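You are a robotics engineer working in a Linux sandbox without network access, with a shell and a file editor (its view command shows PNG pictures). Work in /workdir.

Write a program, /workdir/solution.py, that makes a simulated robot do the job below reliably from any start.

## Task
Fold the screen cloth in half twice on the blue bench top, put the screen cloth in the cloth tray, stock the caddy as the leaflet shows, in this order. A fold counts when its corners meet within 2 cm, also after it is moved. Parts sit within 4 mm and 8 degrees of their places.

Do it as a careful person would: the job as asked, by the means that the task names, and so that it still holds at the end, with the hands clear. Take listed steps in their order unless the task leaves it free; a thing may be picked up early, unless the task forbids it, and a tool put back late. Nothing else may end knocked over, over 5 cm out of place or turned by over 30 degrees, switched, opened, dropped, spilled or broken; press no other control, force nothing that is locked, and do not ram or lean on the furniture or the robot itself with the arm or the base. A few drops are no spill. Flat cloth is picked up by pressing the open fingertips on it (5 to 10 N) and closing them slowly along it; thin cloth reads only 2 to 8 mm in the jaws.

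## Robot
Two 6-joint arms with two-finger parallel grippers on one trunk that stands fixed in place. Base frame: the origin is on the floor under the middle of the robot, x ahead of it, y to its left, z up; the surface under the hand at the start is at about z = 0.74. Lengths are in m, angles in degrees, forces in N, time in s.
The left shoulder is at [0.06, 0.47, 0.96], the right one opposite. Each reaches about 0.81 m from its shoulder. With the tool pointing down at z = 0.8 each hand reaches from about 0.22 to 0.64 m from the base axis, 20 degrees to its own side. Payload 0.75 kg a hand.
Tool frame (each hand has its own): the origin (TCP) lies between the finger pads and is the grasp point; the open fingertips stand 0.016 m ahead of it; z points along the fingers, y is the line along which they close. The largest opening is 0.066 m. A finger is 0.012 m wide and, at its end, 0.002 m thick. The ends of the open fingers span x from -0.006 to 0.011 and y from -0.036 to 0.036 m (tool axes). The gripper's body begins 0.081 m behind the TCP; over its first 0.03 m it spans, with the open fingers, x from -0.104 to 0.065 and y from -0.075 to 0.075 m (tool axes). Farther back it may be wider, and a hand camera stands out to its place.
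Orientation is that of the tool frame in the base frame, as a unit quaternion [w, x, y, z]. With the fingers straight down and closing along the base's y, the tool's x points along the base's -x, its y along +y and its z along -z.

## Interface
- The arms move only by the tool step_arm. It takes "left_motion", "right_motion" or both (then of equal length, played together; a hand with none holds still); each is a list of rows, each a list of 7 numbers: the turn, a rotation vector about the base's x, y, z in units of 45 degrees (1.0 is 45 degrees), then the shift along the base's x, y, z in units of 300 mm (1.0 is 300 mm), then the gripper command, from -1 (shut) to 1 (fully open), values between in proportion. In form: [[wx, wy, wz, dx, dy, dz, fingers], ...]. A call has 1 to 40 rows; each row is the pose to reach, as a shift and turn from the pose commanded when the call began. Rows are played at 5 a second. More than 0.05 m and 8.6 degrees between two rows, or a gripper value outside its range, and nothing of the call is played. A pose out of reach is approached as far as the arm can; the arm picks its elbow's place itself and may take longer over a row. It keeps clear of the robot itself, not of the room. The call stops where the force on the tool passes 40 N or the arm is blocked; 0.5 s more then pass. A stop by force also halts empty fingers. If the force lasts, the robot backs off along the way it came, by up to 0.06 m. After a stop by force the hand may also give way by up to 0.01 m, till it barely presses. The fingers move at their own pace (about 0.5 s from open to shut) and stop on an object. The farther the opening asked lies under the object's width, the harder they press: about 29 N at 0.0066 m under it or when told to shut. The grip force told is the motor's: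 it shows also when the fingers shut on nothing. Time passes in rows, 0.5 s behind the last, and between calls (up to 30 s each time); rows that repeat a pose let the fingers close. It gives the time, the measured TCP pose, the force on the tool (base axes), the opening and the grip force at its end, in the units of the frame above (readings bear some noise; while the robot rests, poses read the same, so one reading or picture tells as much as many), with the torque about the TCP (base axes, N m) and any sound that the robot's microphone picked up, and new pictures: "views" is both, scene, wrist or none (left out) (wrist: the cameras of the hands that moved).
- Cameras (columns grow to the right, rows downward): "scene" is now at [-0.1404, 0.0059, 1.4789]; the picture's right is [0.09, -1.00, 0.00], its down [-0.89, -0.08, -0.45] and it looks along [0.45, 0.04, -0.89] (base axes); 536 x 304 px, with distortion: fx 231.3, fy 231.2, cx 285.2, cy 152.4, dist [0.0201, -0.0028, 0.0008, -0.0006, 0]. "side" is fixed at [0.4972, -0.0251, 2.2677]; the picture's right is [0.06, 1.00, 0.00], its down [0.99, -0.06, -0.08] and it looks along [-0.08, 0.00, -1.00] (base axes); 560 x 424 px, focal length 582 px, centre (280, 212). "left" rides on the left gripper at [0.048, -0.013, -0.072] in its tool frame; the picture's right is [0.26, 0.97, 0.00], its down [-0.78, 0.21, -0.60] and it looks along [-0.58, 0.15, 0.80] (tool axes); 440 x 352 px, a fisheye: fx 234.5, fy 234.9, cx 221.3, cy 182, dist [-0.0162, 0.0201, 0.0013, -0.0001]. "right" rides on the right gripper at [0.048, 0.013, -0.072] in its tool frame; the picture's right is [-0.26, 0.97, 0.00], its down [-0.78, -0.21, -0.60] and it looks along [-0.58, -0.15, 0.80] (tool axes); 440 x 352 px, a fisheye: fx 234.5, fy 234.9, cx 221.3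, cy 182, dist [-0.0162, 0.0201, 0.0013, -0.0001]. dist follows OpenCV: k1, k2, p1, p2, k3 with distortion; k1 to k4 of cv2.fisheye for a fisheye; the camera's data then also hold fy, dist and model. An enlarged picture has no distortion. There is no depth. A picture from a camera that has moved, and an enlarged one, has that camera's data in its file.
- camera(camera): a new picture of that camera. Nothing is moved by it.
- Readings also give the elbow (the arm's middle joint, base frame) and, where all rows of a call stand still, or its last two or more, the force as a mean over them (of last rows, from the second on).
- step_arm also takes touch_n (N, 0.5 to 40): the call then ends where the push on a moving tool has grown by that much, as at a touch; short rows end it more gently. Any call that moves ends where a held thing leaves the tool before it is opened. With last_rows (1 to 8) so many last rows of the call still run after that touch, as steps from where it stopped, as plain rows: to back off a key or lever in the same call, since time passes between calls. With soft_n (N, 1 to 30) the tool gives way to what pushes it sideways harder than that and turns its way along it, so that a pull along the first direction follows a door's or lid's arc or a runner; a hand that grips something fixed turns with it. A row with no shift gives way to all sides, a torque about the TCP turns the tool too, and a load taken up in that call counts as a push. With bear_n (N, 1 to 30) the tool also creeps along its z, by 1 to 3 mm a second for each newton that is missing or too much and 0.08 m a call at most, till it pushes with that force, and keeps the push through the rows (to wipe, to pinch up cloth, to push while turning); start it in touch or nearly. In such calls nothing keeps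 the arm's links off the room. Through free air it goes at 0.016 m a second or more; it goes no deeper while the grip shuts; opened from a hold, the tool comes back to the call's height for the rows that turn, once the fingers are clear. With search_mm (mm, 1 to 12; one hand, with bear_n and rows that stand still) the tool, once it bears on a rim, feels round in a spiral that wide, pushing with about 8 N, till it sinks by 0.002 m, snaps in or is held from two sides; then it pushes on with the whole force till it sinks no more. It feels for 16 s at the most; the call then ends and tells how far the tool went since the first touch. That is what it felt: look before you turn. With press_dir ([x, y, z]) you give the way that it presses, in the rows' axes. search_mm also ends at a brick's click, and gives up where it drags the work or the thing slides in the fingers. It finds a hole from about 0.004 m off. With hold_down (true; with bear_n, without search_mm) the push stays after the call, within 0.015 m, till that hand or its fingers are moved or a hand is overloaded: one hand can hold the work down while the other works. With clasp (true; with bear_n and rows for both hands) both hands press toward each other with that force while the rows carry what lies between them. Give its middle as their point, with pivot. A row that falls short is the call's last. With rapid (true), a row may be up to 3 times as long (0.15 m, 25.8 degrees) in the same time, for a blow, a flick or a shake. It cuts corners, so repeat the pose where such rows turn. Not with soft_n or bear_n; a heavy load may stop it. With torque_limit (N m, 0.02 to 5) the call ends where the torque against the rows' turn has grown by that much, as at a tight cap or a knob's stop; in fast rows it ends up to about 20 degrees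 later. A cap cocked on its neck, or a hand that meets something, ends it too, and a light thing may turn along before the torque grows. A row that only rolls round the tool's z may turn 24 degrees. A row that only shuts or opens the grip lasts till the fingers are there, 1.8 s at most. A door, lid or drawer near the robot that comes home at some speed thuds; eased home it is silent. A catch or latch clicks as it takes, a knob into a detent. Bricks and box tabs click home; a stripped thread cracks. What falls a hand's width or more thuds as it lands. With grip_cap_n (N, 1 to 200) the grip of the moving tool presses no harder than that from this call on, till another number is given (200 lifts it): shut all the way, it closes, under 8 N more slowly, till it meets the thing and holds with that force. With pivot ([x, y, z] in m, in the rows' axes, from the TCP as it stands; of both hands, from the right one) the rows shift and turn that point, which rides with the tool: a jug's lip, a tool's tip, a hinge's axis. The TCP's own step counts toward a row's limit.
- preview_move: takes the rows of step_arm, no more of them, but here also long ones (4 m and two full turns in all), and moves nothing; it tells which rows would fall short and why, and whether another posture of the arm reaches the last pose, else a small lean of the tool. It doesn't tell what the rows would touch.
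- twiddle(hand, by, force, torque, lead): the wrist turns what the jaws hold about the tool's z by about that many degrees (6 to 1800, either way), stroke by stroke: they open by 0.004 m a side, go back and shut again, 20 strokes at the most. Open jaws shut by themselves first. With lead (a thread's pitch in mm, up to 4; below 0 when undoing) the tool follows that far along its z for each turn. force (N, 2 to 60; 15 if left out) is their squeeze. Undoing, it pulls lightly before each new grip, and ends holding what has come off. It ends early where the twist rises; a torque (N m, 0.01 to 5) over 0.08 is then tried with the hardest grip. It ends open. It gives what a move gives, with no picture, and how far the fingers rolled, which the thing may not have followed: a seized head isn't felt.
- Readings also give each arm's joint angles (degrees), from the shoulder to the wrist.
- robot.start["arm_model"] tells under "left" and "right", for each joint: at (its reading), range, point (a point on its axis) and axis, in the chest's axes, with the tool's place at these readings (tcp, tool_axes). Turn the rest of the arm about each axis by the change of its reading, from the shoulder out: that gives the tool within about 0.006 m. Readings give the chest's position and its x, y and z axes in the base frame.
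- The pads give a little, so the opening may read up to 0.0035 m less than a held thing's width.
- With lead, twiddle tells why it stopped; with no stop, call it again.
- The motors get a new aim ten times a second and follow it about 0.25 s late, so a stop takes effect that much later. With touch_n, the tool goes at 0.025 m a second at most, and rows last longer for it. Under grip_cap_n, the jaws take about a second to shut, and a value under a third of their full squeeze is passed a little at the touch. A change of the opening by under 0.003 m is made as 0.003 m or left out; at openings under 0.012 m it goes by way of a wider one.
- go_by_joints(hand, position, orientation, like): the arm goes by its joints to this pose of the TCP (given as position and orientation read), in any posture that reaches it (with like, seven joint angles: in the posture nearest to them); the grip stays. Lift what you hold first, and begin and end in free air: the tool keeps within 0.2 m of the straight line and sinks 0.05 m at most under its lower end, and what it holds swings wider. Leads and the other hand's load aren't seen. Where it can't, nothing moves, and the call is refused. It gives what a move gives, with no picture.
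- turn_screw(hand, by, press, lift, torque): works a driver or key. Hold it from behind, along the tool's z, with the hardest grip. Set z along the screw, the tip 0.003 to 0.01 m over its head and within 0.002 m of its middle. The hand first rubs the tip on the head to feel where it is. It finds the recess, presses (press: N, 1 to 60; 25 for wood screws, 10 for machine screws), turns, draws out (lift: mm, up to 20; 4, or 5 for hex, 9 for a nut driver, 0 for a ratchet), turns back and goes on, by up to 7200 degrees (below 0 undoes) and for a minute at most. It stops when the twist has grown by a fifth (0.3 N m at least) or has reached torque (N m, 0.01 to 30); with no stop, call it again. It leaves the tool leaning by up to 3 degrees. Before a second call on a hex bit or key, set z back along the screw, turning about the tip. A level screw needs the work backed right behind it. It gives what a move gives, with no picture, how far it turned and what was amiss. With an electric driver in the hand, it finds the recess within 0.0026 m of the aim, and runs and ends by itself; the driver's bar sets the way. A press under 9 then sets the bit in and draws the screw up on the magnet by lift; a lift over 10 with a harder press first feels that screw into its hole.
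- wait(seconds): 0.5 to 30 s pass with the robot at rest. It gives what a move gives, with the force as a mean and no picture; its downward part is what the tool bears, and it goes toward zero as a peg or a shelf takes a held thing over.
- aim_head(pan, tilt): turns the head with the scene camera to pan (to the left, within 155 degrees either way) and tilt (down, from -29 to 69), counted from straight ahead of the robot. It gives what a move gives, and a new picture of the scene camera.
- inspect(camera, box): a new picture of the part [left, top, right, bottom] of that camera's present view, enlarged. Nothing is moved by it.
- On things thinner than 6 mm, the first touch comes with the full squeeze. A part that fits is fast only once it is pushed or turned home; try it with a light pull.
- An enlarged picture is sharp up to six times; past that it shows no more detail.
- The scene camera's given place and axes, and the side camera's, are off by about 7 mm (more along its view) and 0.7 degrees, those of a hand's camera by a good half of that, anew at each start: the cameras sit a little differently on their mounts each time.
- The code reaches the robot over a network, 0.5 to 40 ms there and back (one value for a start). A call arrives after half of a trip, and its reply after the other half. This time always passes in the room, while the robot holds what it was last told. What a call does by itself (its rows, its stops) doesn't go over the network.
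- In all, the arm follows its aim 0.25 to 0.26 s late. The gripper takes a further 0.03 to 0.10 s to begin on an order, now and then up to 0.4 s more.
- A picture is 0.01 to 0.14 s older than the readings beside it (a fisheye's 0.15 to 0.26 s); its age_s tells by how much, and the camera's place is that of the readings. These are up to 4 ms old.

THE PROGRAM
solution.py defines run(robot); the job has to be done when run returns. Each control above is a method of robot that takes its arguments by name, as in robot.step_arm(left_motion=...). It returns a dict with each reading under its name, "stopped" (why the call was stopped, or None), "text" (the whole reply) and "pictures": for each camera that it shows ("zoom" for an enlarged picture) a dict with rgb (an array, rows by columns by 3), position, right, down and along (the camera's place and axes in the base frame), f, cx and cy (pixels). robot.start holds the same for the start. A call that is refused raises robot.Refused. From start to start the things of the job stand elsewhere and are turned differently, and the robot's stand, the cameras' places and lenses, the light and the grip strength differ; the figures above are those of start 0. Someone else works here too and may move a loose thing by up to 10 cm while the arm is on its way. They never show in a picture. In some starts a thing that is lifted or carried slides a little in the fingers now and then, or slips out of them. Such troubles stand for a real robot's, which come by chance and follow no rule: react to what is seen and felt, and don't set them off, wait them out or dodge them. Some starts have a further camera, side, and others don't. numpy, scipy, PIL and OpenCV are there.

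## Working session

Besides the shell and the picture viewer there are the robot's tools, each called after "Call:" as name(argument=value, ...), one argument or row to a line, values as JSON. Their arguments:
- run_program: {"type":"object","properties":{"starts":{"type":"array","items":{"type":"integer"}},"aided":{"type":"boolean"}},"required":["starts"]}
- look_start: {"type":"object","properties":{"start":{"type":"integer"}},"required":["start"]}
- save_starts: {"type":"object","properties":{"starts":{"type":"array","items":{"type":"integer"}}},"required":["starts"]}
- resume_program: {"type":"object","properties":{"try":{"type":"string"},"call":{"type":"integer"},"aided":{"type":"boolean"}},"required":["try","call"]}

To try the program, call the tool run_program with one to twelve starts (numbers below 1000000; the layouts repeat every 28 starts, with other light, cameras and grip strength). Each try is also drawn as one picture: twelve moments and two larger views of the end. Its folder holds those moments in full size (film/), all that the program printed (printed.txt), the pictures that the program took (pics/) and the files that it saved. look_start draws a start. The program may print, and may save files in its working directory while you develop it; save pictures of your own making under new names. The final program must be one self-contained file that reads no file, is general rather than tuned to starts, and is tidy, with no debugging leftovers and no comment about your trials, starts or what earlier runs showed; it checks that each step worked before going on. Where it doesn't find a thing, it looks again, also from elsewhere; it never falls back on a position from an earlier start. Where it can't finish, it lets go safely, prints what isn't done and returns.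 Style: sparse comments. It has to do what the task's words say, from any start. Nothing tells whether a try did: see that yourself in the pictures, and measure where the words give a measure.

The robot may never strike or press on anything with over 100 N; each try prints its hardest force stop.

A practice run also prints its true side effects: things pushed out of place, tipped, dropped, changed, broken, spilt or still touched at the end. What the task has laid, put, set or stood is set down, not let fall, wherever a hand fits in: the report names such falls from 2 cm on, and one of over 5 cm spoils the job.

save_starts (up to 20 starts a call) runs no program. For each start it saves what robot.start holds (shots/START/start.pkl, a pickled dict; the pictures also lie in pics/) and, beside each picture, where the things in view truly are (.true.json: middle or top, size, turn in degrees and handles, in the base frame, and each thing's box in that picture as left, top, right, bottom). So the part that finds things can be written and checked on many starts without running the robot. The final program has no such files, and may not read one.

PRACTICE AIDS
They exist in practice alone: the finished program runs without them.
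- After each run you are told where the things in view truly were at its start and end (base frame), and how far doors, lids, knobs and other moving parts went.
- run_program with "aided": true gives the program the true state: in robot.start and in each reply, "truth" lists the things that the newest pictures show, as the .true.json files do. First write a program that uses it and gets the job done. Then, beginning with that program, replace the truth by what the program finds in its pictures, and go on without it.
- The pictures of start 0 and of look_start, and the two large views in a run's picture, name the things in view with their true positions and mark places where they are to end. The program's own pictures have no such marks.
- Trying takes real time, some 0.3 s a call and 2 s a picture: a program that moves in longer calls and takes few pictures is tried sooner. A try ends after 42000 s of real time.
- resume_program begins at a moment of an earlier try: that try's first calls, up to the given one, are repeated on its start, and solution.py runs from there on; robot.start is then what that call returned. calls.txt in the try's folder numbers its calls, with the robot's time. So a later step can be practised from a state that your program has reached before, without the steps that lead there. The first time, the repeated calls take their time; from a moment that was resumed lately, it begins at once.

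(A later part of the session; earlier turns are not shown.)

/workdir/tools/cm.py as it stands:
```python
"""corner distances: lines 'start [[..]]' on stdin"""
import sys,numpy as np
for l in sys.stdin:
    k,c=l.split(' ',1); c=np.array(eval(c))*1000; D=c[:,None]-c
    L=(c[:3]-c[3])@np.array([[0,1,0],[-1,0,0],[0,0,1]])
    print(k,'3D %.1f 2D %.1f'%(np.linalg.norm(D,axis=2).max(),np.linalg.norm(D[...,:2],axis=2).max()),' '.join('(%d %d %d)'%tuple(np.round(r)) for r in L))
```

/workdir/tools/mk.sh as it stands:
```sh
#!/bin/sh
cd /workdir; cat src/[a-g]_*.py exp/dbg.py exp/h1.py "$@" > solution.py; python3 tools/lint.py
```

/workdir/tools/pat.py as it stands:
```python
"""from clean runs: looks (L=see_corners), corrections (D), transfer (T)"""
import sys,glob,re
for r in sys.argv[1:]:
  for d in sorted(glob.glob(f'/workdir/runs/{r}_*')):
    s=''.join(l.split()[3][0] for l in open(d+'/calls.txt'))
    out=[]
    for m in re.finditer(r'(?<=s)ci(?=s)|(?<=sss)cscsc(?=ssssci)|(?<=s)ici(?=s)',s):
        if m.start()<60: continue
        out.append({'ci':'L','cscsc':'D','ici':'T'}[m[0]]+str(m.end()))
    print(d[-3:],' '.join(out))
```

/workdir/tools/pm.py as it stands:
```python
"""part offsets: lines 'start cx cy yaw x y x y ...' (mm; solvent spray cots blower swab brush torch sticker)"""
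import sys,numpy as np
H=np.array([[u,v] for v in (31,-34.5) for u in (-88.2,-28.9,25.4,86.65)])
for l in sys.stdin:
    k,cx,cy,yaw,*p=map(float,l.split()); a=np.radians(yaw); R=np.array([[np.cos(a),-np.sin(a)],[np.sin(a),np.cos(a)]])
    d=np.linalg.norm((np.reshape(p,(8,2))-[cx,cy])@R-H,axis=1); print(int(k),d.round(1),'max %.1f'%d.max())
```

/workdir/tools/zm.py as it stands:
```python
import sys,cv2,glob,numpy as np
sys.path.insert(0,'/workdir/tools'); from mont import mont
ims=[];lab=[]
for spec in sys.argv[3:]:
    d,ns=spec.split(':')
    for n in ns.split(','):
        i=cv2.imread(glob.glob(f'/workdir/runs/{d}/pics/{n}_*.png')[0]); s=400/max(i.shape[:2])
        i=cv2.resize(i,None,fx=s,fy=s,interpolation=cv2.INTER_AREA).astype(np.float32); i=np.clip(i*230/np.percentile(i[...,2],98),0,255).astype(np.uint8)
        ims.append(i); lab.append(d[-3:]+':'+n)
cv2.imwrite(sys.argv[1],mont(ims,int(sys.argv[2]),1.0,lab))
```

Call:
run_program(
  starts=[577,578,579,580,581,582,583,584,585,586,587,588],
)

```text
start 577: the program ran to its end; ended at 469 s after 303 calls; force stops 0; side effects: none; picture: runs/299_start577/film.png
truly, at the start (base frame, m): screen cloth middle [0.397, 0.068, 0.741], its own corners [[0.251, 0.221, 0.741], [0.243, -0.077, 0.741], [0.542, -0.08, 0.742], [0.548, 0.209, 0.741]], 100% lying open; blue bench top top [0.535, 0.025, 0.74], turned -90.0 degrees; cloth tray inside top [0.385, 0.36, 0.744], turned -90.0 degrees; cleaning caddy middle [0.518, -0.411, 0.754], turned -89.0 degrees; solvent bottle middle [0.387, -0.519, 0.793], turned 156.0 degrees; screen spray middle [0.293, -0.296, 0.794], turned 68.0 degrees; finger cot tube middle [0.39, -0.396, 0.775], turned -9.0 degrees; air blower middle [0.233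, -0.199, 0.794], turned 111.0 degrees; swab tube middle [0.442, -0.143, 0.783], turned 63.0 degrees; lens brush middle [0.293, -0.406, 0.78], turned -78.0 degrees; inspection torch middle [0.352, -0.225, 0.782], turned -46.0 degrees; sticker tub middle [0.233, -0.339, 0.769], turned -1.0 degrees; cloth tray middle [0.385, 0.36, 0.752], turned -90.0 degrees
truly, at the end (base frame, m): screen cloth middle [0.384, 0.367, 0.748], its own corners [[0.455, 0.297, 0.746], [0.458, 0.296, 0.748], [0.46, 0.314, 0.75], [0.449, 0.3, 0.745]], 27% lying open; blue bench top top [0.535, 0.025, 0.74], turned -90.0 degrees; cloth tray inside top [0.385, 0.36, 0.744], turned -90.0 degrees; cleaning caddy middle [0.518, -0.411, 0.754], turned -89.0 degrees; solvent bottle middle [0.546, -0.324, 0.798], turned -138.0 degrees; screen spray middle [0.547, -0.38, 0.799], turned 42.0 degrees; finger cot tube middle [0.549, -0.436, 0.78], turned 33.0 degrees; air blower middle [0.55, -0.497, 0.799], turned 102.0 degrees; swab tube middle [0.483, -0.324, 0.788], turned 42.0 degrees; lens brush middle [0.483, -0.381, 0.785], turned -21.0 degrees; inspection torch middle [0.485, -0.437, 0.787], turned -81.0 degrees; sticker tub middle [0.485, -0.497, 0.774], turned -11.0 degrees; cloth tray middle [0.385, 0.36, 0.752], turned -90.0 degrees; red lead middle [0.342, -0.915, 0.742]; red power plug middle [0.49, -0.88, 0.745], turned -90.0 degrees

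start 578: the program ran to its end; ended at 544 s after 339 calls; force stops 0; side effects: none; picture: runs/299_start578/film.png
truly, at the start (base frame, m): screen cloth middle [0.49, 0.107, 0.741], its own corners [[0.336, 0.251, 0.741], [0.345, -0.047, 0.741], [0.644, -0.032, 0.742], [0.632, 0.256, 0.741]], 100% lying open; blue bench top top [0.585, 0.075, 0.74], turned -90.0 degrees; cloth tray inside top [0.435, 0.41, 0.744], turned -90.0 degrees; cleaning caddy middle [0.569, -0.259, 0.754], turned -99.0 degrees; solvent bottle middle [0.334, -0.463, 0.793], turned -127.0 degrees; screen spray middle [0.4, -0.434, 0.794], turned -120.0 degrees; finger cot tube middle [0.354, -0.286, 0.775], turned -148.0 degrees; air blower middle [0.296, -0.357, 0.794], turned 49.0 degrees; swab tube middle [0.342, -0.114, 0.783], turned -29.0 degrees; lens brush middle [0.455, -0.205, 0.78], turned 36.0 degrees; inspection torch middle [0.454, -0.121, 0.782], turned -91.0 degrees; sticker tub middle [0.39, -0.174, 0.769], turned -39.0 degrees; leaflet middle [0.784, -0.171, 0.873], turned -87.0 degrees
truly, at the end (base frame, m): screen cloth middle [0.428, 0.427, 0.748], its own corners [[0.494, 0.352, 0.747], [0.491, 0.351, 0.757], [0.49, 0.356, 0.76], [0.491, 0.354, 0.745]], 26% lying open; blue bench top top [0.585, 0.075, 0.74], turned -90.0 degrees; cloth tray inside top [0.435, 0.41, 0.744], turned -90.0 degrees; cleaning caddy middle [0.569, -0.259, 0.754], turned -99.0 degrees; solvent bottle middle [0.615, -0.176, 0.798], turned 138.0 degrees; screen spray middle [0.604, -0.235, 0.799], turned -104.0 degrees; finger cot tube middle [0.596, -0.289, 0.78], turned -131.0 degrees; air blower middle [0.586, -0.349, 0.799], turned 37.0 degrees; swab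 tube middle [0.55, -0.168, 0.788], turned -49.0 degrees; lens brush middle [0.541, -0.226, 0.785], turned 60.0 degrees; inspection torch middle [0.532, -0.278, 0.787], turned -110.0 degrees; sticker tub middle [0.524, -0.339, 0.774], turned -55.0 degrees; cloth tray middle [0.435, 0.41, 0.752], turned -90.0 degrees; red lead middle [0.392, -0.865, 0.742]; red power plug middle [0.54, -0.83, 0.745], turned -90.0 degrees

start 579: the program ran to its end; ended at 460 s after 289 calls; force stops 0; side effects: none; picture: runs/299_start579/film.png
truly, at the start (base frame, m): screen cloth middle [0.407, 0.12, 0.741], its own corners [[0.243, 0.253, 0.741], [0.273, -0.043, 0.741], [0.57, -0.008, 0.742], [0.538, 0.279, 0.741]], 100% lying open; blue bench top top [0.585, 0.075, 0.74], turned -90.0 degrees; cloth tray inside top [0.435, 0.41, 0.744], turned -90.0 degrees; cleaning caddy middle [0.554, -0.308, 0.754], turned -65.0 degrees; solvent bottle middle [0.398, -0.307, 0.793], turned 50.0 degrees; screen spray middle [0.264, -0.337, 0.794], turned -171.0 degrees; finger cot tube middle [0.329, -0.387, 0.775], turned 166.0 degrees; air blower middle [0.294, -0.264, 0.794], turned 148.0 degrees; swab tube middle [0.291, -0.1, 0.783], turned -156.0 degrees; lens brush middle [0.447, -0.135, 0.78], turned -152.0 degrees; inspection torch middle [0.369, -0.442, 0.782], turned 43.0 degrees; sticker tub middle [0.385, -0.114, 0.769], turned -142.0 degrees; leaflet middle [0.774, -0.225, 0.873], turned -90.0 degrees
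truly, at the end (base frame, m): screen cloth middle [0.44, 0.426, 0.749], its own corners [[0.516, 0.366, 0.747], [0.512, 0.356, 0.753], [0.51, 0.359, 0.759], [0.514, 0.37, 0.745]], 26% lying open; blue bench top top [0.585, 0.075, 0.74], turned -90.0 degrees; cloth tray inside top [0.435, 0.41, 0.744], turned -90.0 degrees; cleaning caddy middle [0.554, -0.308, 0.754], turned -65.0 degrees; solvent bottle middle [0.544, -0.215, 0.798], turned 102.0 degrees; screen spray middle [0.569, -0.269, 0.799], turned 178.0 degrees; finger cot tube middle [0.592, -0.316, 0.78], turned 108.0 degrees; air blower middle [0.618, -0.372, 0.799], turned 136.0 degrees; swab tube middle [0.487, -0.243, 0.788], turned 174.0 degrees; lens brush middle [0.51, -0.295, 0.785], turned 119.0 degrees; inspection torch middle [0.534, -0.345, 0.787], turned 53.0 degrees; sticker tub middle [0.559, -0.399, 0.774], turned -161.0 degrees; cloth tray middle [0.435, 0.41, 0.752], turned -90.0 degrees; red lead middle [0.392, -0.865, 0.742]; red power plug middle [0.54, -0.83, 0.745], turned -90.0 degrees

start 580: the program ran to its end; ended at 440 s after 269 calls; force stops 0; side effects: none; picture: runs/299_start580/film.png
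truly, at the start (base frame, m): screen cloth middle [0.37, 0.07, 0.741], its own corners [[0.224, 0.223, 0.741], [0.217, -0.075, 0.741], [0.515, -0.077, 0.742], [0.52, 0.211, 0.741]], 100% lying open; blue bench top top [0.535, 0.025, 0.74], turned -90.0 degrees; cloth tray inside top [0.385, 0.36, 0.744], turned -90.0 degrees; cleaning caddy middle [0.467, -0.262, 0.754], turned 93.0 degrees; solvent bottle middle [0.257, -0.424, 0.793], turned 174.0 degrees; screen spray middle [0.313, -0.149, 0.794], turned 85.0 degrees; finger cot tube middle [0.232, -0.357, 0.775], turned 167.0 degrees; air blower middle [0.338, -0.209, 0.794], turned -83.0 degrees; swab tube middle [0.231, -0.295, 0.783], turned 140.0 degrees; lens brush middle [0.286, -0.298, 0.78], turned 160.0 degrees; inspection torch middle [0.346, -0.378, 0.782], turned -127.0 degrees; sticker tub middle [0.342, -0.321, 0.769], turned -13.0 degrees; leaflet middle [0.695, -0.257, 0.873], turned -85.0 degrees
truly, at the end (base frame, m): screen cloth middle [0.384, 0.383, 0.748], its own corners [[0.454, 0.311, 0.747], [0.45, 0.309, 0.754], [0.449, 0.313, 0.759], [0.451, 0.314, 0.745]], 26% lying open; blue bench top top [0.535, 0.025, 0.74], turned -90.0 degrees; cloth tray inside top [0.385, 0.36, 0.744], turned -90.0 degrees; cleaning caddy middle [0.468, -0.262, 0.754], turned 93.0 degrees; solvent bottle middle [0.441, -0.352, 0.798], turned -141.0 degrees; screen spray middle [0.438, -0.292, 0.799], turned 49.0 degrees; finger cot tube middle [0.437, -0.239, 0.78], turned -74.0 degrees; air blower middle [0.433, -0.177, 0.799], turned -88.0 degrees; swab tube middle [0.506, -0.349, 0.788], turned 139.0 degrees; lens brush middle [0.504, -0.289, 0.785], turned -145.0 degrees; inspection torch middle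 [0.5, -0.235, 0.787], turned -117.0 degrees; sticker tub middle [0.496, -0.174, 0.774], turned 84.0 degrees; cloth tray middle [0.385, 0.36, 0.752], turned -90.0 degrees; red lead middle [0.342, -0.915, 0.742]; red power plug middle [0.49, -0.88, 0.745], turned -90.0 degrees

start 581: the program ran to its end; ended at 565 s after 336 calls; force stops 0; side effects: none; picture: runs/299_start581/film.png
truly, at the start (base frame, m): screen cloth middle [0.412, 0.213, 0.741], its own corners [[0.248, 0.346, 0.741], [0.278, 0.05, 0.741], [0.575, 0.085, 0.742], [0.544, 0.372, 0.741]], 100% lying open; blue bench top top [0.535, 0.175, 0.74], turned -90.0 degrees; cloth tray inside top [0.385, 0.51, 0.744], turned -90.0 degrees; cleaning caddy middle [0.525, -0.125, 0.754], turned -81.0 degrees; solvent bottle middle [0.397, -0.008, 0.793], turned 28.0 degrees; screen spray middle [0.332, -0.146, 0.794], turned 57.0 degrees; finger cot tube middle [0.352, -0.213, 0.775], turned 65.0 degrees; air blower middle [0.218, -0.168, 0.794], turned -100.0 degrees; swab tube middle [0.283, -0.286, 0.783], turned 72.0 degrees; lens brush middle [0.307, -0.069, 0.78], turned -36.0 degrees; inspection torch middle [0.294, -0.206, 0.782], turned -155.0 degrees; sticker tub middle [0.247, -0.035, 0.769], turned 18.0 degrees; leaflet middle [0.728, -0.11, 0.873], turned -92.0 degrees; cloth tray middle [0.385, 0.51, 0.752], turned -90.0 degrees
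truly, at the end (base frame, m): screen cloth middle [0.389, 0.523, 0.749], its own corners [[0.461, 0.457, 0.747], [0.457, 0.451, 0.756], [0.461, 0.466, 0.758], [0.457, 0.458, 0.745]], 27% lying open; blue bench top top [0.535, 0.175, 0.74], turned -90.0 degrees; cloth tray inside top [0.385, 0.51, 0.744], turned -90.0 degrees; cleaning caddy middle [0.525, -0.125, 0.754], turned -81.0 degrees; solvent bottle middle [0.543, -0.035, 0.798], turned -84.0 degrees; screen spray middle [0.551, -0.092, 0.799], turned 31.0 degrees; finger cot tube middle [0.559, -0.145, 0.78], turned 147.0 degrees; air blower middle [0.569, -0.206, 0.799], turned 106.0 degrees; swab tube middle [0.479, -0.044, 0.788], turned 89.0 degrees; lens brush middle [0.486, -0.103, 0.785], turned -14.0 degrees; inspection torch middle [0.496, -0.156, 0.787], turned -171.0 degrees; sticker tub middle [0.504, -0.215, 0.774], turned 31.0 degrees; cloth tray middle [0.385, 0.51, 0.752], turned -90.0 degrees; red lead middle [0.342, -0.765, 0.742]; red power plug middle [0.49, -0.73, 0.745], turned -90.0 degrees; red usb plug middle [0.488, -0.8, 0.744], turned -90.0 degrees

start 582: the program ran to its end; ended at 519 s after 334 calls; force stops 0; side effects: none; picture: runs/299_start582/film.png
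truly, at the start (base frame, m): screen cloth middle [0.412, 0.011, 0.741], its own corners [[0.261, 0.159, 0.741], [0.263, -0.139, 0.741], [0.562, -0.132, 0.742], [0.558, 0.157, 0.741]], 99% lying open; blue bench top top [0.585, -0.025, 0.74], turned -90.0 degrees; cloth tray inside top [0.435, 0.31, 0.744], turned -90.0 degrees; cleaning caddy middle [0.577, -0.285, 0.754], turned -97.0 degrees; solvent bottle middle [0.511, -0.472, 0.793], turned 170.0 degrees; screen spray middle [0.366, -0.189, 0.794], turned -3.0 degrees; finger cot tube middle [0.316, -0.332, 0.775], turned 171.0 degrees; air blower middle [0.382, -0.337, 0.794], turned 148.0 degrees; swab tube middle [0.463, -0.348, 0.783], turned 85.0 degrees; lens brush middle [0.312, -0.475, 0.78], turned 7.0 degrees; inspection torch middle [0.297, -0.263, 0.782], turned -175.0 degrees; sticker tub middle [0.367, -0.267, 0.769], turned 161.0 degrees; cloth tray middle [0.435, 0.31, 0.752], turned -90.0 degrees
truly, at the end (base frame, m): screen cloth middle [0.429, 0.323, 0.749], its own corners [[0.508, 0.26, 0.745], [0.505, 0.261, 0.747], [0.505, 0.265, 0.749], [0.498, 0.26, 0.745]], 25% lying open; blue bench top top [0.585, -0.025, 0.74], turned -90.0 degrees; cloth tray inside top [0.435, 0.31, 0.744], turned -90.0 degrees; cleaning caddy middle [0.577, -0.285, 0.754], turned -97.0 degrees; solvent bottle middle [0.618, -0.201, 0.798], turned 166.0 degrees; screen spray middle [0.611, -0.259, 0.799], turned -24.0 degrees; finger cot tube middle [0.603, -0.314, 0.78], turned -161.0 degrees; air blower middle [0.597, -0.374, 0.799], turned -174.0 degrees; swab tube middle [0.553, -0.192, 0.788], turned 98.0 degrees; lens brush middle [0.546, -0.252, 0.785], turned 73.0 degrees; inspection torch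 middle [0.541, -0.306, 0.787], turned 165.0 degrees; sticker tub middle [0.533, -0.365, 0.774], turned 139.0 degrees; cloth tray middle [0.435, 0.31, 0.752], turned -90.0 degrees

start 583: the program ran to its end; ended at 503 s after 313 calls; force stops 0; side effects: none; picture: runs/299_start583/film.png
truly, at the start (base frame, m): screen cloth middle [0.463, 0.1, 0.741], its own corners [[0.305, 0.24, 0.741], [0.322, -0.057, 0.741], [0.62, -0.035, 0.742], [0.601, 0.253, 0.741]], 100% lying open; blue bench top top [0.585, 0.075, 0.74], turned -90.0 degrees; cloth tray inside top [0.435, 0.41, 0.744], turned -90.0 degrees; cleaning caddy middle [0.56, -0.219, 0.754], turned 105.0 degrees; solvent bottle middle [0.43, -0.216, 0.793], turned 84.0 degrees; screen spray middle [0.321, -0.357, 0.794], turned -140.0 degrees; finger cot tube middle [0.31, -0.087, 0.775], turned 83.0 degrees; air blower middle [0.494, -0.399, 0.794], turned 152.0 degrees; swab tube middle [0.383, -0.084, 0.783], turned 72.0 degrees; lens brush middle [0.408, -0.307, 0.78], turned 135.0 degrees; inspection torch middle [0.321, -0.161, 0.782], turned -132.0 degrees; sticker tub middle [0.354, -0.228, 0.769], turned 41.0 degrees; cloth tray middle [0.435, 0.41, 0.752], turned -90.0 degrees
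truly, at the end (base frame, m): screen cloth middle [0.433, 0.432, 0.748], its own corners [[0.508, 0.365, 0.747], [0.505, 0.364, 0.756], [0.502, 0.367, 0.76], [0.503, 0.369, 0.745]], 26% lying open; blue bench top top [0.585, 0.075, 0.74], turned -90.0 degrees; cloth tray inside top [0.435, 0.41, 0.744], turned -90.0 degrees; cleaning caddy middle [0.56, -0.219, 0.754], turned 105.0 degrees; solvent bottle middle [0.552, -0.312, 0.798], turned 121.0 degrees; screen spray middle [0.538, -0.255, 0.799], turned -141.0 degrees; finger cot tube middle [0.523, -0.203, 0.78], turned 96.0 degrees; air blower middle [0.507, -0.144, 0.799], turned 179.0 degrees; swab tube middle [0.615, -0.295, 0.788], turned 40.0 degrees; lens brush middle [0.6, -0.239, 0.785], turned -123.0 degrees; inspection torch middle [0.585, -0.186, 0.787], turned -155.0 degrees; sticker tub middle [0.571, -0.128, 0.774], turned 16.0 degrees; cloth tray middle [0.435, 0.41, 0.752], turned -90.0 degrees; red lead middle [0.392, -0.865, 0.742]; red power plug middle [0.54, -0.83, 0.745], turned -90.0 degrees

start 584: the program ran to its end; ended at 453 s after 290 calls; force stops 0; side effects: none; picture: runs/299_start584/film.png
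truly, at the start (base frame, m): screen cloth middle [0.418, 0.116, 0.741], its own corners [[0.252, 0.246, 0.741], [0.287, -0.049, 0.741], [0.583, -0.01, 0.742], [0.547, 0.277, 0.741]], 100% lying open; blue bench top top [0.585, 0.075, 0.74], turned -90.0 degrees; cloth tray inside top [0.435, 0.41, 0.744], turned -90.0 degrees; cleaning caddy middle [0.517, -0.223, 0.754], turned -94.0 degrees; solvent bottle middle [0.41, -0.301, 0.793], turned -176.0 degrees; screen spray middle [0.412, -0.143, 0.794], turned -85.0 degrees; finger cot tube middle [0.569, -0.433, 0.775], turned 115.0 degrees; air blower middle [0.313, -0.419, 0.794], turned 12.0 degrees; swab tube middle [0.369, -0.078, 0.783], turned -89.0 degrees; lens brush middle [0.303, -0.341, 0.78], turned 135.0 degrees; inspection torch middle [0.428, -0.394, 0.782], turned -139.0 degrees; sticker tub middle [0.309, -0.232, 0.769], turned 37.0 degrees
truly, at the end (base frame, m): screen cloth middle [0.427, 0.428, 0.748], its own corners [[0.499, 0.356, 0.747], [0.492, 0.354, 0.758], [0.491, 0.361, 0.76], [0.494, 0.36, 0.745]], 26% lying open; blue bench top top [0.585, 0.075, 0.74], turned -90.0 degrees; cloth tray inside top [0.435, 0.41, 0.744], turned -90.0 degrees; cleaning caddy middle [0.517, -0.223, 0.754], turned -94.0 degrees; solvent bottle middle [0.554, -0.137, 0.798], turned -128.0 degrees; screen spray middle [0.551, -0.196, 0.799], turned -96.0 degrees; finger cot tube middle [0.547, -0.249, 0.78], turned 175.0 degrees; air blower middle [0.542, -0.311, 0.799], turned 19.0 degrees; swab tube middle [0.49, -0.133, 0.788], turned -103.0 degrees; lens brush middle [0.486, -0.192, 0.785], turned 170.0 degrees; inspection torch middle [0.482, -0.245, 0.787], turned -120.0 degrees; sticker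 tub middle [0.476, -0.306, 0.774], turned 15.0 degrees; cloth tray middle [0.435, 0.41, 0.752], turned -90.0 degrees; red lead middle [0.392, -0.865, 0.742]; red power plug middle [0.54, -0.83, 0.745], turned -90.0 degrees

start 585: the program ran to its end; ended at 105 s after 58 calls; force stops 0; side effects: none; picture: runs/299_start585/film.png
truly, at the start (base frame, m): screen cloth middle [0.437, 0.023, 0.741], its own corners [[0.287, 0.172, 0.741], [0.287, -0.126, 0.741], [0.586, -0.121, 0.742], [0.584, 0.168, 0.741]], 99% lying open; blue bench top top [0.535, 0.025, 0.74], turned -90.0 degrees; cloth tray inside top [0.385, 0.36, 0.744], turned -90.0 degrees; cleaning caddy middle [0.483, -0.249, 0.754], turned 74.0 degrees; solvent bottle middle [0.263, -0.158, 0.793], turned -45.0 degrees; screen spray middle [0.26, -0.321, 0.794], turned 25.0 degrees; finger cot tube middle [0.355, -0.44, 0.775], turned -103.0 degrees; air blower middle [0.24, -0.394, 0.794], turned 101.0 degrees; swab tube middle [0.279, -0.258, 0.783], turned -22.0 degrees; lens brush middle [0.348, -0.358, 0.78], turned 124.0 degrees; inspection torch middle [0.37, -0.501, 0.782], turned 43.0 degrees; sticker tub middle [0.337, -0.151, 0.769], turned 112.0 degrees; leaflet middle [0.746, -0.27, 0.873], turned -92.0 degrees; cloth tray middle [0.385, 0.36, 0.752], turned -90.0 degrees
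truly, at the end (base frame, m): screen cloth middle [0.434, 0.015, 0.741], its own corners [[0.29, 0.17, 0.741], [0.284, -0.127, 0.741], [0.574, -0.138, 0.742], [0.581, 0.155, 0.741]], 100% lying open; blue bench top top [0.535, 0.025, 0.74], turned -90.0 degrees; cloth tray inside top [0.385, 0.36, 0.744], turned -90.0 degrees; cleaning caddy middle [0.476, -0.264, 0.754], turned 75.0 degrees; solvent bottle middle [0.263, -0.158, 0.793], turned -45.0 degrees; screen spray middle [0.26, -0.321, 0.794], turned 25.0 degrees; finger cot tube middle [0.355, -0.44, 0.775], turned -103.0 degrees; air blower middle [0.24, -0.394, 0.794], turned 101.0 degrees; swab tube middle [0.279, -0.258, 0.783], turned -22.0 degrees; lens brush middle [0.348, -0.358, 0.78], turned 124.0 degrees; inspection torch middle [0.37, -0.501, 0.782], turned 43.0 degrees; sticker tub middle [0.337, -0.151, 0.769], turned 112.0 degrees; cloth tray middle [0.385, 0.36, 0.752], turned -90.0 degrees; red lead middle [0.342, -0.915, 0.742]; red power plug middle [0.49, -0.88, 0.745], turned -90.0 degrees
Stopped: the cloth is caught under the caddy. Not done: folding the cloth, putting it in the tray, stocking the screen spray, stocking the solvent bottle, stocking the air blower, stocking the finger cot tube, stocking the sticker tub, stocking the inspection torch, stocking the lens brush, stocking the swab tube.

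start 586: the program ran to its end; ended at 444 s after 280 calls; force stops 0; side effects: none; picture: runs/299_start586/film.png
truly, at the start (base frame, m): screen cloth middle [0.482, 0.06, 0.741], its own corners [[0.323, 0.198, 0.741], [0.343, -0.098, 0.741], [0.64, -0.073, 0.742], [0.619, 0.214, 0.741]], 100% lying open; blue bench top top [0.635, 0.025, 0.74], turned -90.0 degrees; cloth tray inside top [0.485, 0.36, 0.744], turned -90.0 degrees; cleaning caddy middle [0.604, -0.38, 0.754], turned 75.0 degrees; solvent bottle middle [0.412, -0.305, 0.793], turned 83.0 degrees; screen spray middle [0.473, -0.381, 0.794], turned 127.0 degrees; finger cot tube middle [0.458, -0.194, 0.775], turned 31.0 degrees; air blower middle [0.422, -0.475, 0.794], turned -167.0 degrees; swab tube middle [0.301, -0.421, 0.783], turned -62.0 degrees; lens brush middle [0.645, -0.109, 0.78], turned 153.0 degrees; inspection torch middle [0.476, -0.254, 0.782], turned -149.0 degrees; sticker tub middle [0.372, -0.154, 0.769], turned 71.0 degrees
truly, at the end (base frame, m): screen cloth middle [0.479, 0.376, 0.748], its own corners [[0.545, 0.301, 0.746], [0.541, 0.299, 0.757], [0.541, 0.307, 0.76], [0.539, 0.303, 0.745]], 26% lying open; blue bench top top [0.635, 0.025, 0.74], turned -90.0 degrees; cloth tray inside top [0.485, 0.36, 0.744], turned -90.0 degrees; cleaning caddy middle [0.604, -0.38, 0.754], turned 74.0 degrees; solvent bottle middle [0.551, -0.458, 0.798], turned 100.0 degrees; screen spray middle [0.567, -0.4, 0.799], turned 123.0 degrees; finger cot tube middle [0.582, -0.348, 0.78], turned 10.0 degrees; air blower middle [0.597, -0.288, 0.799], turned -158.0 degrees; swab tube middle [0.614, -0.474, 0.788], turned -74.0 degrees; lens brush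 middle [0.63, -0.417, 0.785], turned -173.0 degrees; inspection torch middle [0.644, -0.366, 0.787], turned -166.0 degrees; sticker tub middle [0.661, -0.306, 0.774], turned 21.0 degrees; cloth tray middle [0.485, 0.36, 0.752], turned -90.0 degrees; red lead middle [0.442, -0.915, 0.742]

start 587: the program ran to its end; ended at 445 s after 275 calls; force stops 0; side effects: none; picture: runs/299_start587/film.png
truly, at the start (base frame, m): screen cloth middle [0.394, 0.067, 0.741], its own corners [[0.219, 0.186, 0.741], [0.274, -0.107, 0.741], [0.567, -0.047, 0.742], [0.512, 0.236, 0.741]], 100% lying open; blue bench top top [0.535, 0.025, 0.74], turned -90.0 degrees; cloth tray inside top [0.385, 0.36, 0.744], turned -90.0 degrees; cleaning caddy middle [0.486, -0.272, 0.754], turned -84.0 degrees; solvent bottle middle [0.353, -0.366, 0.793], turned -72.0 degrees; screen spray middle [0.224, -0.494, 0.794], turned -83.0 degrees; finger cot tube middle [0.303, -0.444, 0.775], turned 75.0 degrees; air blower middle [0.4, -0.517, 0.794], turned 96.0 degrees; swab tube middle [0.355, -0.255, 0.783], turned -151.0 degrees; lens brush middle [0.351, -0.315, 0.78], turned 90.0 degrees; inspection torch middle [0.328, -0.171, 0.782], turned 86.0 degrees; sticker tub middle [0.22, -0.246, 0.769], turned -54.0 degrees
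truly, at the end (base frame, m): screen cloth middle [0.374, 0.385, 0.749], its own corners [[0.443, 0.317, 0.746], [0.437, 0.3, 0.745], [0.438, 0.31, 0.757], [0.431, 0.32, 0.745]], 27% lying open; blue bench top top [0.535, 0.025, 0.74], turned -90.0 degrees; cloth tray inside top [0.385, 0.36, 0.744], turned -90.0 degrees; cleaning caddy middle [0.486, -0.272, 0.754], turned -84.0 degrees; solvent bottle middle [0.509, -0.182, 0.798], turned -68.0 degrees; screen spray middle [0.515, -0.241, 0.799], turned -37.0 degrees; finger cot tube middle [0.519, -0.293, 0.78], turned 131.0 degrees; air blower middle [0.527, -0.355, 0.799], turned 119.0 degrees; swab tube middle [0.445, -0.188, 0.788], turned -151.0 degrees; lens brush middle [0.451, -0.247, 0.785], turned 113.0 degrees; inspection torch middle [0.455, -0.301, 0.787], turned 57.0 degrees; sticker tub middle [0.462, -0.361, 0.774], turned -43.0 degrees; cloth tray middle [0.385, 0.36, 0.752], turned -90.0 degrees; red lead middle [0.342, -0.915, 0.742]; red power plug middle [0.49, -0.88, 0.745], turned -90.0 degrees

start 588: the program ran to its end; ended at 500 s after 308 calls; force stops 0; side effects: none; picture: runs/299_start588/film.png
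truly, at the start (base frame, m): screen cloth middle [0.464, 0.05, 0.741], its own corners [[0.311, 0.196, 0.741], [0.317, -0.102, 0.741], [0.616, -0.091, 0.742], [0.608, 0.198, 0.741]], 100% lying open; blue bench top top [0.585, 0.025, 0.74], turned -90.0 degrees; cloth tray inside top [0.435, 0.36, 0.744], turned -90.0 degrees; cleaning caddy middle [0.556, -0.33, 0.754], turned -74.0 degrees; solvent bottle middle [0.334, -0.441, 0.793], turned -14.0 degrees; screen spray middle [0.368, -0.203, 0.794], turned -9.0 degrees; finger cot tube middle [0.37, -0.274, 0.775], turned 73.0 degrees; air blower middle [0.42, -0.138, 0.794], turned -169.0 degrees; swab tube middle [0.404, -0.399, 0.783], turned 125.0 degrees; lens brush middle [0.353, -0.151, 0.78], turned 36.0 degrees; inspection torch middle [0.257, -0.43, 0.782], turned -157.0 degrees; sticker tub middle [0.292, -0.259, 0.769], turned 70.0 degrees; leaflet middle [0.813, -0.264, 0.873], turned -88.0 degrees
truly, at the end (base frame, m): screen cloth middle [0.431, 0.384, 0.748], its own corners [[0.501, 0.312, 0.747], [0.495, 0.31, 0.757], [0.495, 0.317, 0.76], [0.498, 0.315, 0.745]], 26% lying open; blue bench top top [0.585, 0.025, 0.74], turned -90.0 degrees; cloth tray inside top [0.435, 0.36, 0.744], turned -90.0 degrees; cleaning caddy middle [0.556, -0.33, 0.754], turned -74.0 degrees; solvent bottle middle [0.561, -0.236, 0.798], turned 54.0 degrees; screen spray middle [0.576, -0.292, 0.799], turned -51.0 degrees; finger cot tube middle [0.591, -0.345, 0.78], turned 4.0 degrees; air blower middle [0.609, -0.403, 0.799], turned 155.0 degrees; swab tube middle [0.499, -0.256, 0.788], turned 139.0 degrees; lens brush middle [0.514, -0.312, 0.785], turned -62.0 degrees; inspection torch middle [0.531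, -0.363, 0.787], turned -156.0 degrees; sticker tub middle [0.547, -0.422, 0.774], turned 35.0 degrees; cloth tray middle [0.435, 0.36, 0.752], turned -90.0 degrees; red lead middle [0.392, -0.915, 0.742]
```

```bash
cd /workdir && python3 tools/cm.py <<'E'
577 [[0.455, 0.297, 0.746], [0.458, 0.296, 0.748], [0.46, 0.314, 0.75], [0.449, 0.3, 0.745]]
578 [[0.494, 0.352, 0.747], [0.491, 0.351, 0.757], [0.49, 0.356, 0.76], [0.491, 0.354, 0.745]]
579 [[0.516, 0.366, 0.747], [0.512, 0.356, 0.753], [0.51, 0.359, 0.759], [0.514, 0.37, 0.745]]
580 [[0.454, 0.311, 0.747], [0.45, 0.309, 0.754], [0.449, 0.313, 0.759], [0.451, 0.314, 0.745]]
581 [[0.461, 0.457, 0.747], [0.457, 0.451, 0.756], [0.461, 0.466, 0.758], [0.457, 0.458, 0.745]]
582 [[0.508, 0.26, 0.745], [0.505, 0.261, 0.747], [0.505, 0.265, 0.749], [0.498, 0.26, 0.745]]
583 [[0.508, 0.365, 0.747], [0.505, 0.364, 0.756], [0.502, 0.367, 0.76], [0.503, 0.369, 0.745]]
584 [[0.499, 0.356, 0.747], [0.492, 0.354, 0.758], [0.491, 0.361, 0.76], [0.494, 0.36, 0.745]]
586 [[0.545, 0.301, 0.746], [0.541, 0.299, 0.757], [0.541, 0.307, 0.76], [0.539, 0.303, 0.745]]
587 [[0.443, 0.317, 0.746], [0.437, 0.3, 0.745], [0.438, 0.31, 0.757], [0.431, 0.32, 0.745]]
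588 [[0.501, 0.312, 0.747], [0.495, 0.31, 0.757], [0.495, 0.317, 0.76], [0.498, 0.315, 0.745]]
E
python3 tools/pm.py <<'E'
577 518 -411 -89 546 -324 547 -380 549 -436 550 -497 483 -324 483 -381 485 -437 485 -497
578 569 -259 -99 615 -176 604 -235 596 -289 586 -349 550 -168 541 -226 532 -278 524 -339
579 554 -308 -65 544 -215 569 -269 592 -316 618 -372 487 -243 510 -295 534 -345 559 -399
580 468 -262 93 441 -352 438 -292 437 -239 433 -177 506 -349 504 -289 500 -235 496 -174
581 525 -125 -81 543 -35 551 -92 559 -145 569 -206 479 -44 486 -103 496 -156 504 -215
582 577 -285 -97 618 -201 611 -259 603 -314 597 -374 553 -192 546 -252 541 -306 533 -365
583 560 -219 105 552 -312 538 -255 523 -203 507 -144 615 -295 600 -239 585 -186 571 -128
584 517 -223 -94 554 -137 551 -196 547 -249 542 -311 490 -133 486 -192 482 -245 476 -306
586 604 -380 74 551 -458 567 -400 582 -348 597 -288 614 -474 630 -417 644 -366 661 -306
587 486 -272 -84 509 -182 515 -241 519 -293 527 -355 445 -188 451 -247 455 -301 462 -361
588 556 -330 -74 561 -236 576 -292 591 -345 609 -403 499 -256 514 -312 531 -363 547 -422
E
wc -c runs/299_*/printed.txt | tail -13; python3 tools/pat.py 299; for s in 577 579 587; do ls runs/299_start$s/pics | grep png | tr '\n' ' ' | cut -c380-1000; echo; done
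```

```text
577 3D 18.5 2D 18.1 (3 6 1) (4 9 3) (-14 11 5)
578 3D 15.2 2D 5.7 (2 3 2) (3 0 12) (-2 -1 15)
579 3D 18.2 2D 14.1 (4 2 2) (14 -2 8) (11 -4 14)
580 3D 14.2 2D 5.4 (3 3 2) (5 -1 9) (1 -2 14)
581 3D 15.8 2D 15.5 (1 4 2) (7 0 11) (-8 4 13)
582 3D 10.0 2D 10.0 (0 10 0) (-1 7 2) (-5 7 4)
583 3D 15.2 2D 6.4 (4 5 2) (5 2 11) (2 -1 15)
584 3D 16.1 2D 9.4 (4 5 2) (6 -2 13) (-1 -3 15)
586 3D 15.7 2D 8.0 (2 6 1) (4 2 12) (-4 2 15)
587 3D 20.9 2D 20.9 (3 12 1) (20 6 0) (10 7 12)
588 3D 15.4 2D 7.8 (3 3 2) (5 -3 12) (-2 -3 15)
577 [2.3 2.2 0.5 0.5 1.2 1.7 1.1 1.2] max 2.3
578 [1.7 0.3 0.4 0.4 2.  1.8 1.3 2.6] max 2.6
579 [0.8 0.9 2.1 1.6 1.6 1.5 0.8 2.1] max 2.1
580 [0.7 0.7 1.5 0.5 1.3 0.1 1.1 1.9] max 1.9
581 [2.3 0.4 0.6 0.3 2.  1.2 1.2 1.1] max 2.3
582 [0.6 1.1 1.7 0.8 1.4 0.3 1.3 2. ] max 2.0
583 [0.9 0.5 0.7 0.9 1.2 1.3 1.8 1.6] max 1.8
584 [0.2 1.1 1.7 0.6 1.3 1.4 1.5 1.2] max 1.7
586 [2.1 1.1 1.2 1.1 1.2 0.9 0.9 0.2] max 2.1
587 [1.7 1.5 1.1 1.1 2.5 2.3 0.7 1.5] max 2.5
588 [0.8 2.5 2.  1.9 1.4 0.9 1.5 0.9] max 2.5
  0 runs/299_start577/printed.txt
  0 runs/299_start578/printed.txt
  0 runs/299_start579/printed.txt
  0 runs/299_start580/printed.txt
  0 runs/299_start581/printed.txt
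  0 runs/299_start582/printed.txt
  0 runs/299_start583/printed.txt
  0 runs/299_start584/printed.txt
316 runs/299_start585/printed.txt
  0 runs/299_start586/printed.txt
  0 runs/299_start587/printed.txt
  0 runs/299_start588/printed.txt
316 total
577 L114 L122 T126 T143 L146 L155
578 L114 L123 T127 T144 L147 L156
579 L89 L97 T101 T118 L121 L129
580 L89 L97 T101 T119 L122 L130
581 L70 L134 L143 T147 T165 L168 L177
582 L126 L135 T139 T156 L159 L168
583 L109 L117 T121 T138 L141 L149
584 L90 L97 T101 T119 L122 L130
585 
586 L90 L99 T103 T121 L124 L132
587 L88 L96 T100 T117 L120 L128
588 L110 L118 T122 T139 L142 L150
_zoom.png 073_left.png 079_left.png 087_left.png 093_left.png 099_left.png 108_left.png 111_left.png 117_right.png 135_left.png 136_zoom.png 144_left.png 145_zoom.png 147_zoom.png 148_scene.png 149_zoom.png 152_left.png 158_left.png 166_zoom.png 167_scene.png 168_zoom.png 170_left.png 171_zoom.png 180_left.png 181_zoom.png 184_zoom.png 186_right.png 189_right.png 191_right.png 194_right.png 196_right.png 198_right.png 201_right.png 203_right.png 207_right.png 209_right.png 211_right.png 216_right.png 218_right.png 220_right.png 222_right.png 227_right.png 229_right.png 231_right.png 234_right.png 237_right.png 239

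_zoom.png 070_left.png 076_left.png 086_left.png 089_left.png 096_right.png 109_left.png 110_zoom.png 118_left.png 119_zoom.png 121_zoom.png 122_scene.png 123_zoom.png 126_left.png 132_left.png 141_zoom.png 142_scene.png 143_zoom.png 145_left.png 146_zoom.png 154_left.png 155_zoom.png 158_zoom.png 160_right.png 163_right.png 165_right.png 169_right.png 172_right.png 174_right.png 176_right.png 180_right.png 182_right.png 185_right.png 188_right.png 190_right.png 192_right.png 194_right.png 199_right.png 201_right.png 203_right.png 207_right.png 209_right.png 211_right.png 213_right.png 215_right.png 219_right.png 

_zoom.png 071_left.png 077_left.png 086_left.png 088_left.png 095_right.png 108_left.png 109_zoom.png 117_left.png 118_zoom.png 120_zoom.png 121_scene.png 122_zoom.png 125_left.png 131_left.png 140_zoom.png 141_scene.png 142_zoom.png 144_left.png 145_zoom.png 153_left.png 154_zoom.png 157_zoom.png 159_right.png 162_right.png 164_right.png 167_right.png 170_right.png 172_right.png 175_right.png 177_right.png 179_right.png 181_right.png 186_right.png 188_right.png 190_right.png 194_right.png 196_right.png 198_right.png 200_right.png 204_right.png 207_right.png 209_right.png 212_right.png 214_right.png 216_right.png 
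```

```bash
cd /workdir; python3 tools/zm.py /tmp/z.png 4 299_start587:071,086,088,095,109,118,145,154 299_start579:086,089,096,119 299_start577:108,117,145,181
```

```text
(no output)
```

View /tmp/z.png

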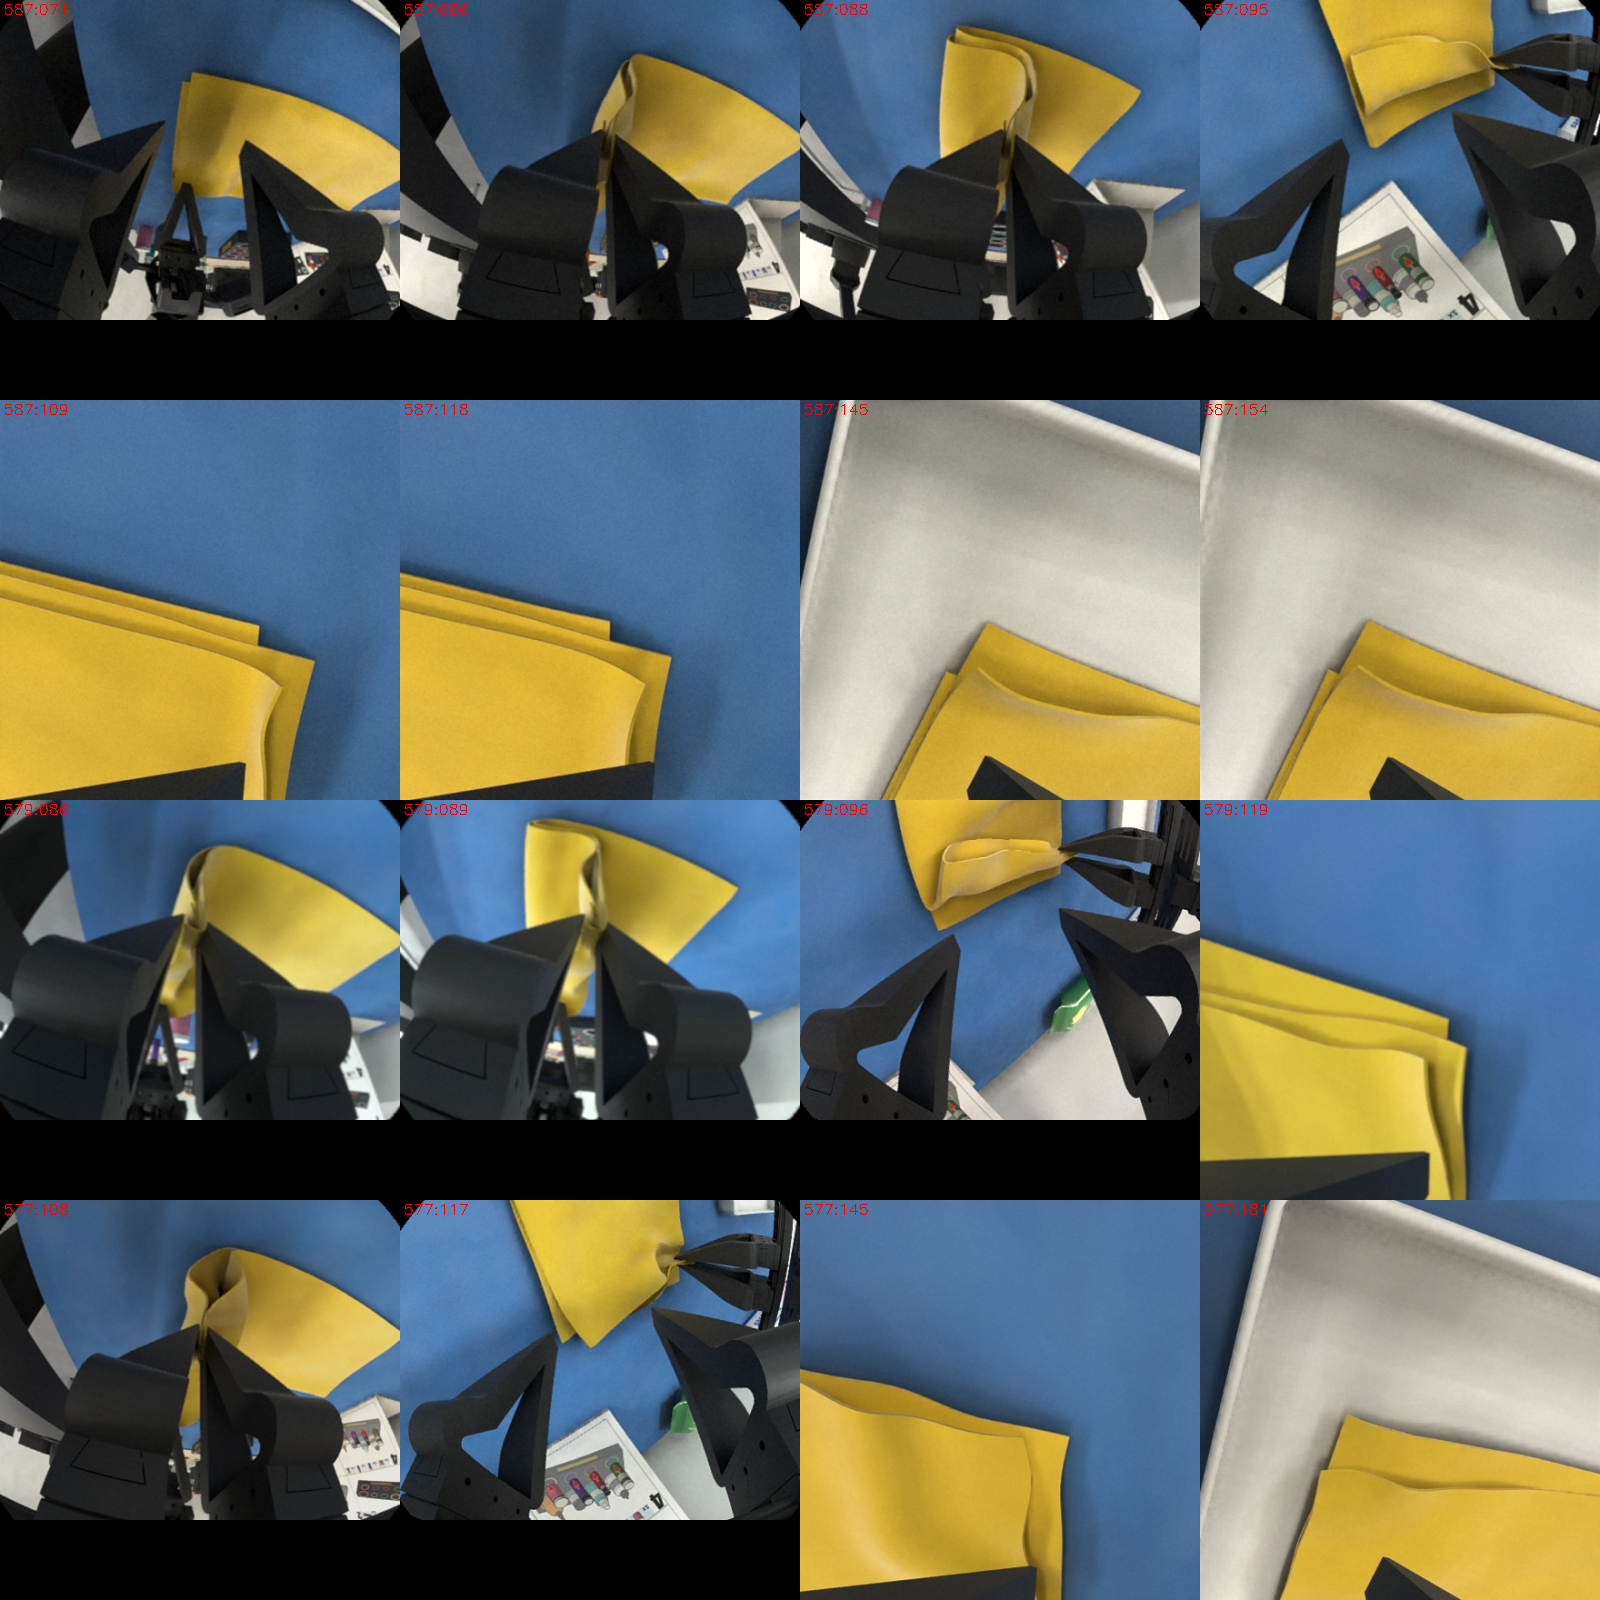

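```bash
cd /workdir && cat exp/e51.py; cat tools/se.sh; cat tools/tk2.py; sh tools/mk.sh exp/e51.py; for r in 292 297; do python3 tools/tk2.py $r; done | cut -c1-200
```

```text
_dc=do_cloth
def do_cloth(rig,bench,undone):
    try: _dc(rig,bench,undone)
    except Failed as e: note("FAILED",e)
    undone[:]=['x']; raise Failed('end')
#!/bin/sh
cd /workdir; for r in "$@"; do for d in runs/${r}_*; do echo ${d##*start} "B" $(grep -E "^C seen" $d/log.txt | head -1 | sed 's/C seen #[0-9]* //; s/ top.*\]//') "-> T" $(grep -E "^C seen" $d/log.txt | tail -1 | sed 's/C seen #[0-9]* //; s/ top.*\]//') "D"$(grep -c "^C drawn" $d/log.txt) $(grep FAILED $d/log.txt | grep -v " end$"); done; done
import sys,re,glob
for r in sys.argv[1:]:
  for d in sorted(glob.glob(f'/workdir/runs/{r}_*')):
    t=open(d+'/log.txt').read()
    if 'C take' not in t and 'N lifted' not in t: continue
    t=t[t.index('C f1'):]; t=t.split('C far')[0]; out=d[-3:]
    for l in t.split('\n'):
        w=l.split(); P=re.findall(r'\(([^)]*)\)',l)
        if l.startswith('C f1'): out+=' (%s)'%P[1]+(' '+w[-1] if w[-1][-1]!=']' and w[-1]!='0.0' else '')
        elif l.startswith('N land'): out+=' L'+' '.join(w[-3:])
        elif l[:4] in('N cl','N fi','N ag','N li'): out+=' '+w[1][0]+w[3]
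        elif l.startswith('C take'): out+=' LOST' if float(w[-1])>0.4 else ' ok'
        if l[:4]=='N li': out+=' |'
    print(out)
511 (4 5 2) L-5.2 2.7 2.7 (-4 3 11) 13.3 c7.6 l6.1 | ok
524 (5 7 2) LNone 5.7 3.3 (1 1 9) 12.9 c5.3 l2.4 | ok
537 (3 5 2) LNone 3.6 3.2 (-2 4 8) 13.0 c7.0 l7.0 | ok
539 (4 5 2) LNone 3.1 3.2 (-2 3 13) 11.2 c5.8 l4.2 | ok
546 (2 5 2) LNone 2.1 3.1 (4 3 30) 13.3 c4.3 l2.9 | ok
547 (4 4 2) LNone 3.5 3.1 (-4 4 9) 12.4 c5.9 l4.3 | ok
548 (3 5 2) LNone 3.0 2.9 (-4 2 28) 12.8 c4.2 l2.9 | ok
549 (-1 1 2) LNone 4.8 3.4 (0 -1 11) 11.6 c8.3 l8.3 | ok
550 (3 4 2) LNone 3.6 3.2 (-2 2 9) 13.0 c6.1 l4.9 | ok
551 (-1 1 2) LNone 3.3 3.1 (4 1 15) 12.2 c12.4 f10.7 a9.3 l10.5 | (-8 3 15) LNone 3.2 3.0 (-3 3 9) 11.7 c3.8 l3.9 | ok
553 (4 6 2) LNone 2.5 3.0 (0 5 28) 12.5 c4.3 l2.9 | ok
554 (4 5 2) LNone 4.8 3.0 (-4 2 11) 13.1 c5.6 l4.3 | ok
506 (2 6 2) LNone 3.8 3.2 (-7 3 7) 12.4 c6.9 l5.1 | ok
532 (3 9 2) LNone 3.9 3.3 (-3 7 7) 10.6 c6.8 l4.9 | ok
551 (3 3 1) LNone 3.1 2.9 (-2 1 13) 12.8 c10.7 f7.8 l7.9 | ok
552 (2 3 2) LNone 4.4 3.2 (-3 1 15) 11.8 c8.5 f8.1 l7.8 | ok
555 (4 6 2) LNone 4.4 3.3 (-4 6 4) 12.3 c5.1 l4.2 | ok
556 (4 7 2) LNone 4.7 3.0 (-5 5 9) 13.2 c6.0 l4.3 | ok
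558 (4 6 2) LNone 3.2 3.1 (-3 4 11) 12.5 c9.9 f7.0 l7.0 | ok
559 (2 1 2) LNone 4.1 3.2 (-3 1 12) 12.5 c9.8 f8.6 a4.0 l3.8 | ok
560 (3 5 2) LNone 4.4 3.2 (-4 4 8) 11.5 c6.9 l4.8 | ok
561 (2 2 2) LNone 3.7 3.2 (-3 0 12) 12.2 c11.2 f8.6 a5.8 l4.2 | ok
563 (3 2 2) LNone 3.0 3.1 (-3 1 11) 12.5 c10.7 f7.5 l4.4 | ok
564 (3 5 2) LNone 3.6 3.0 (-3 3 11) 13.3 c6.1 l4.3 | ok
```

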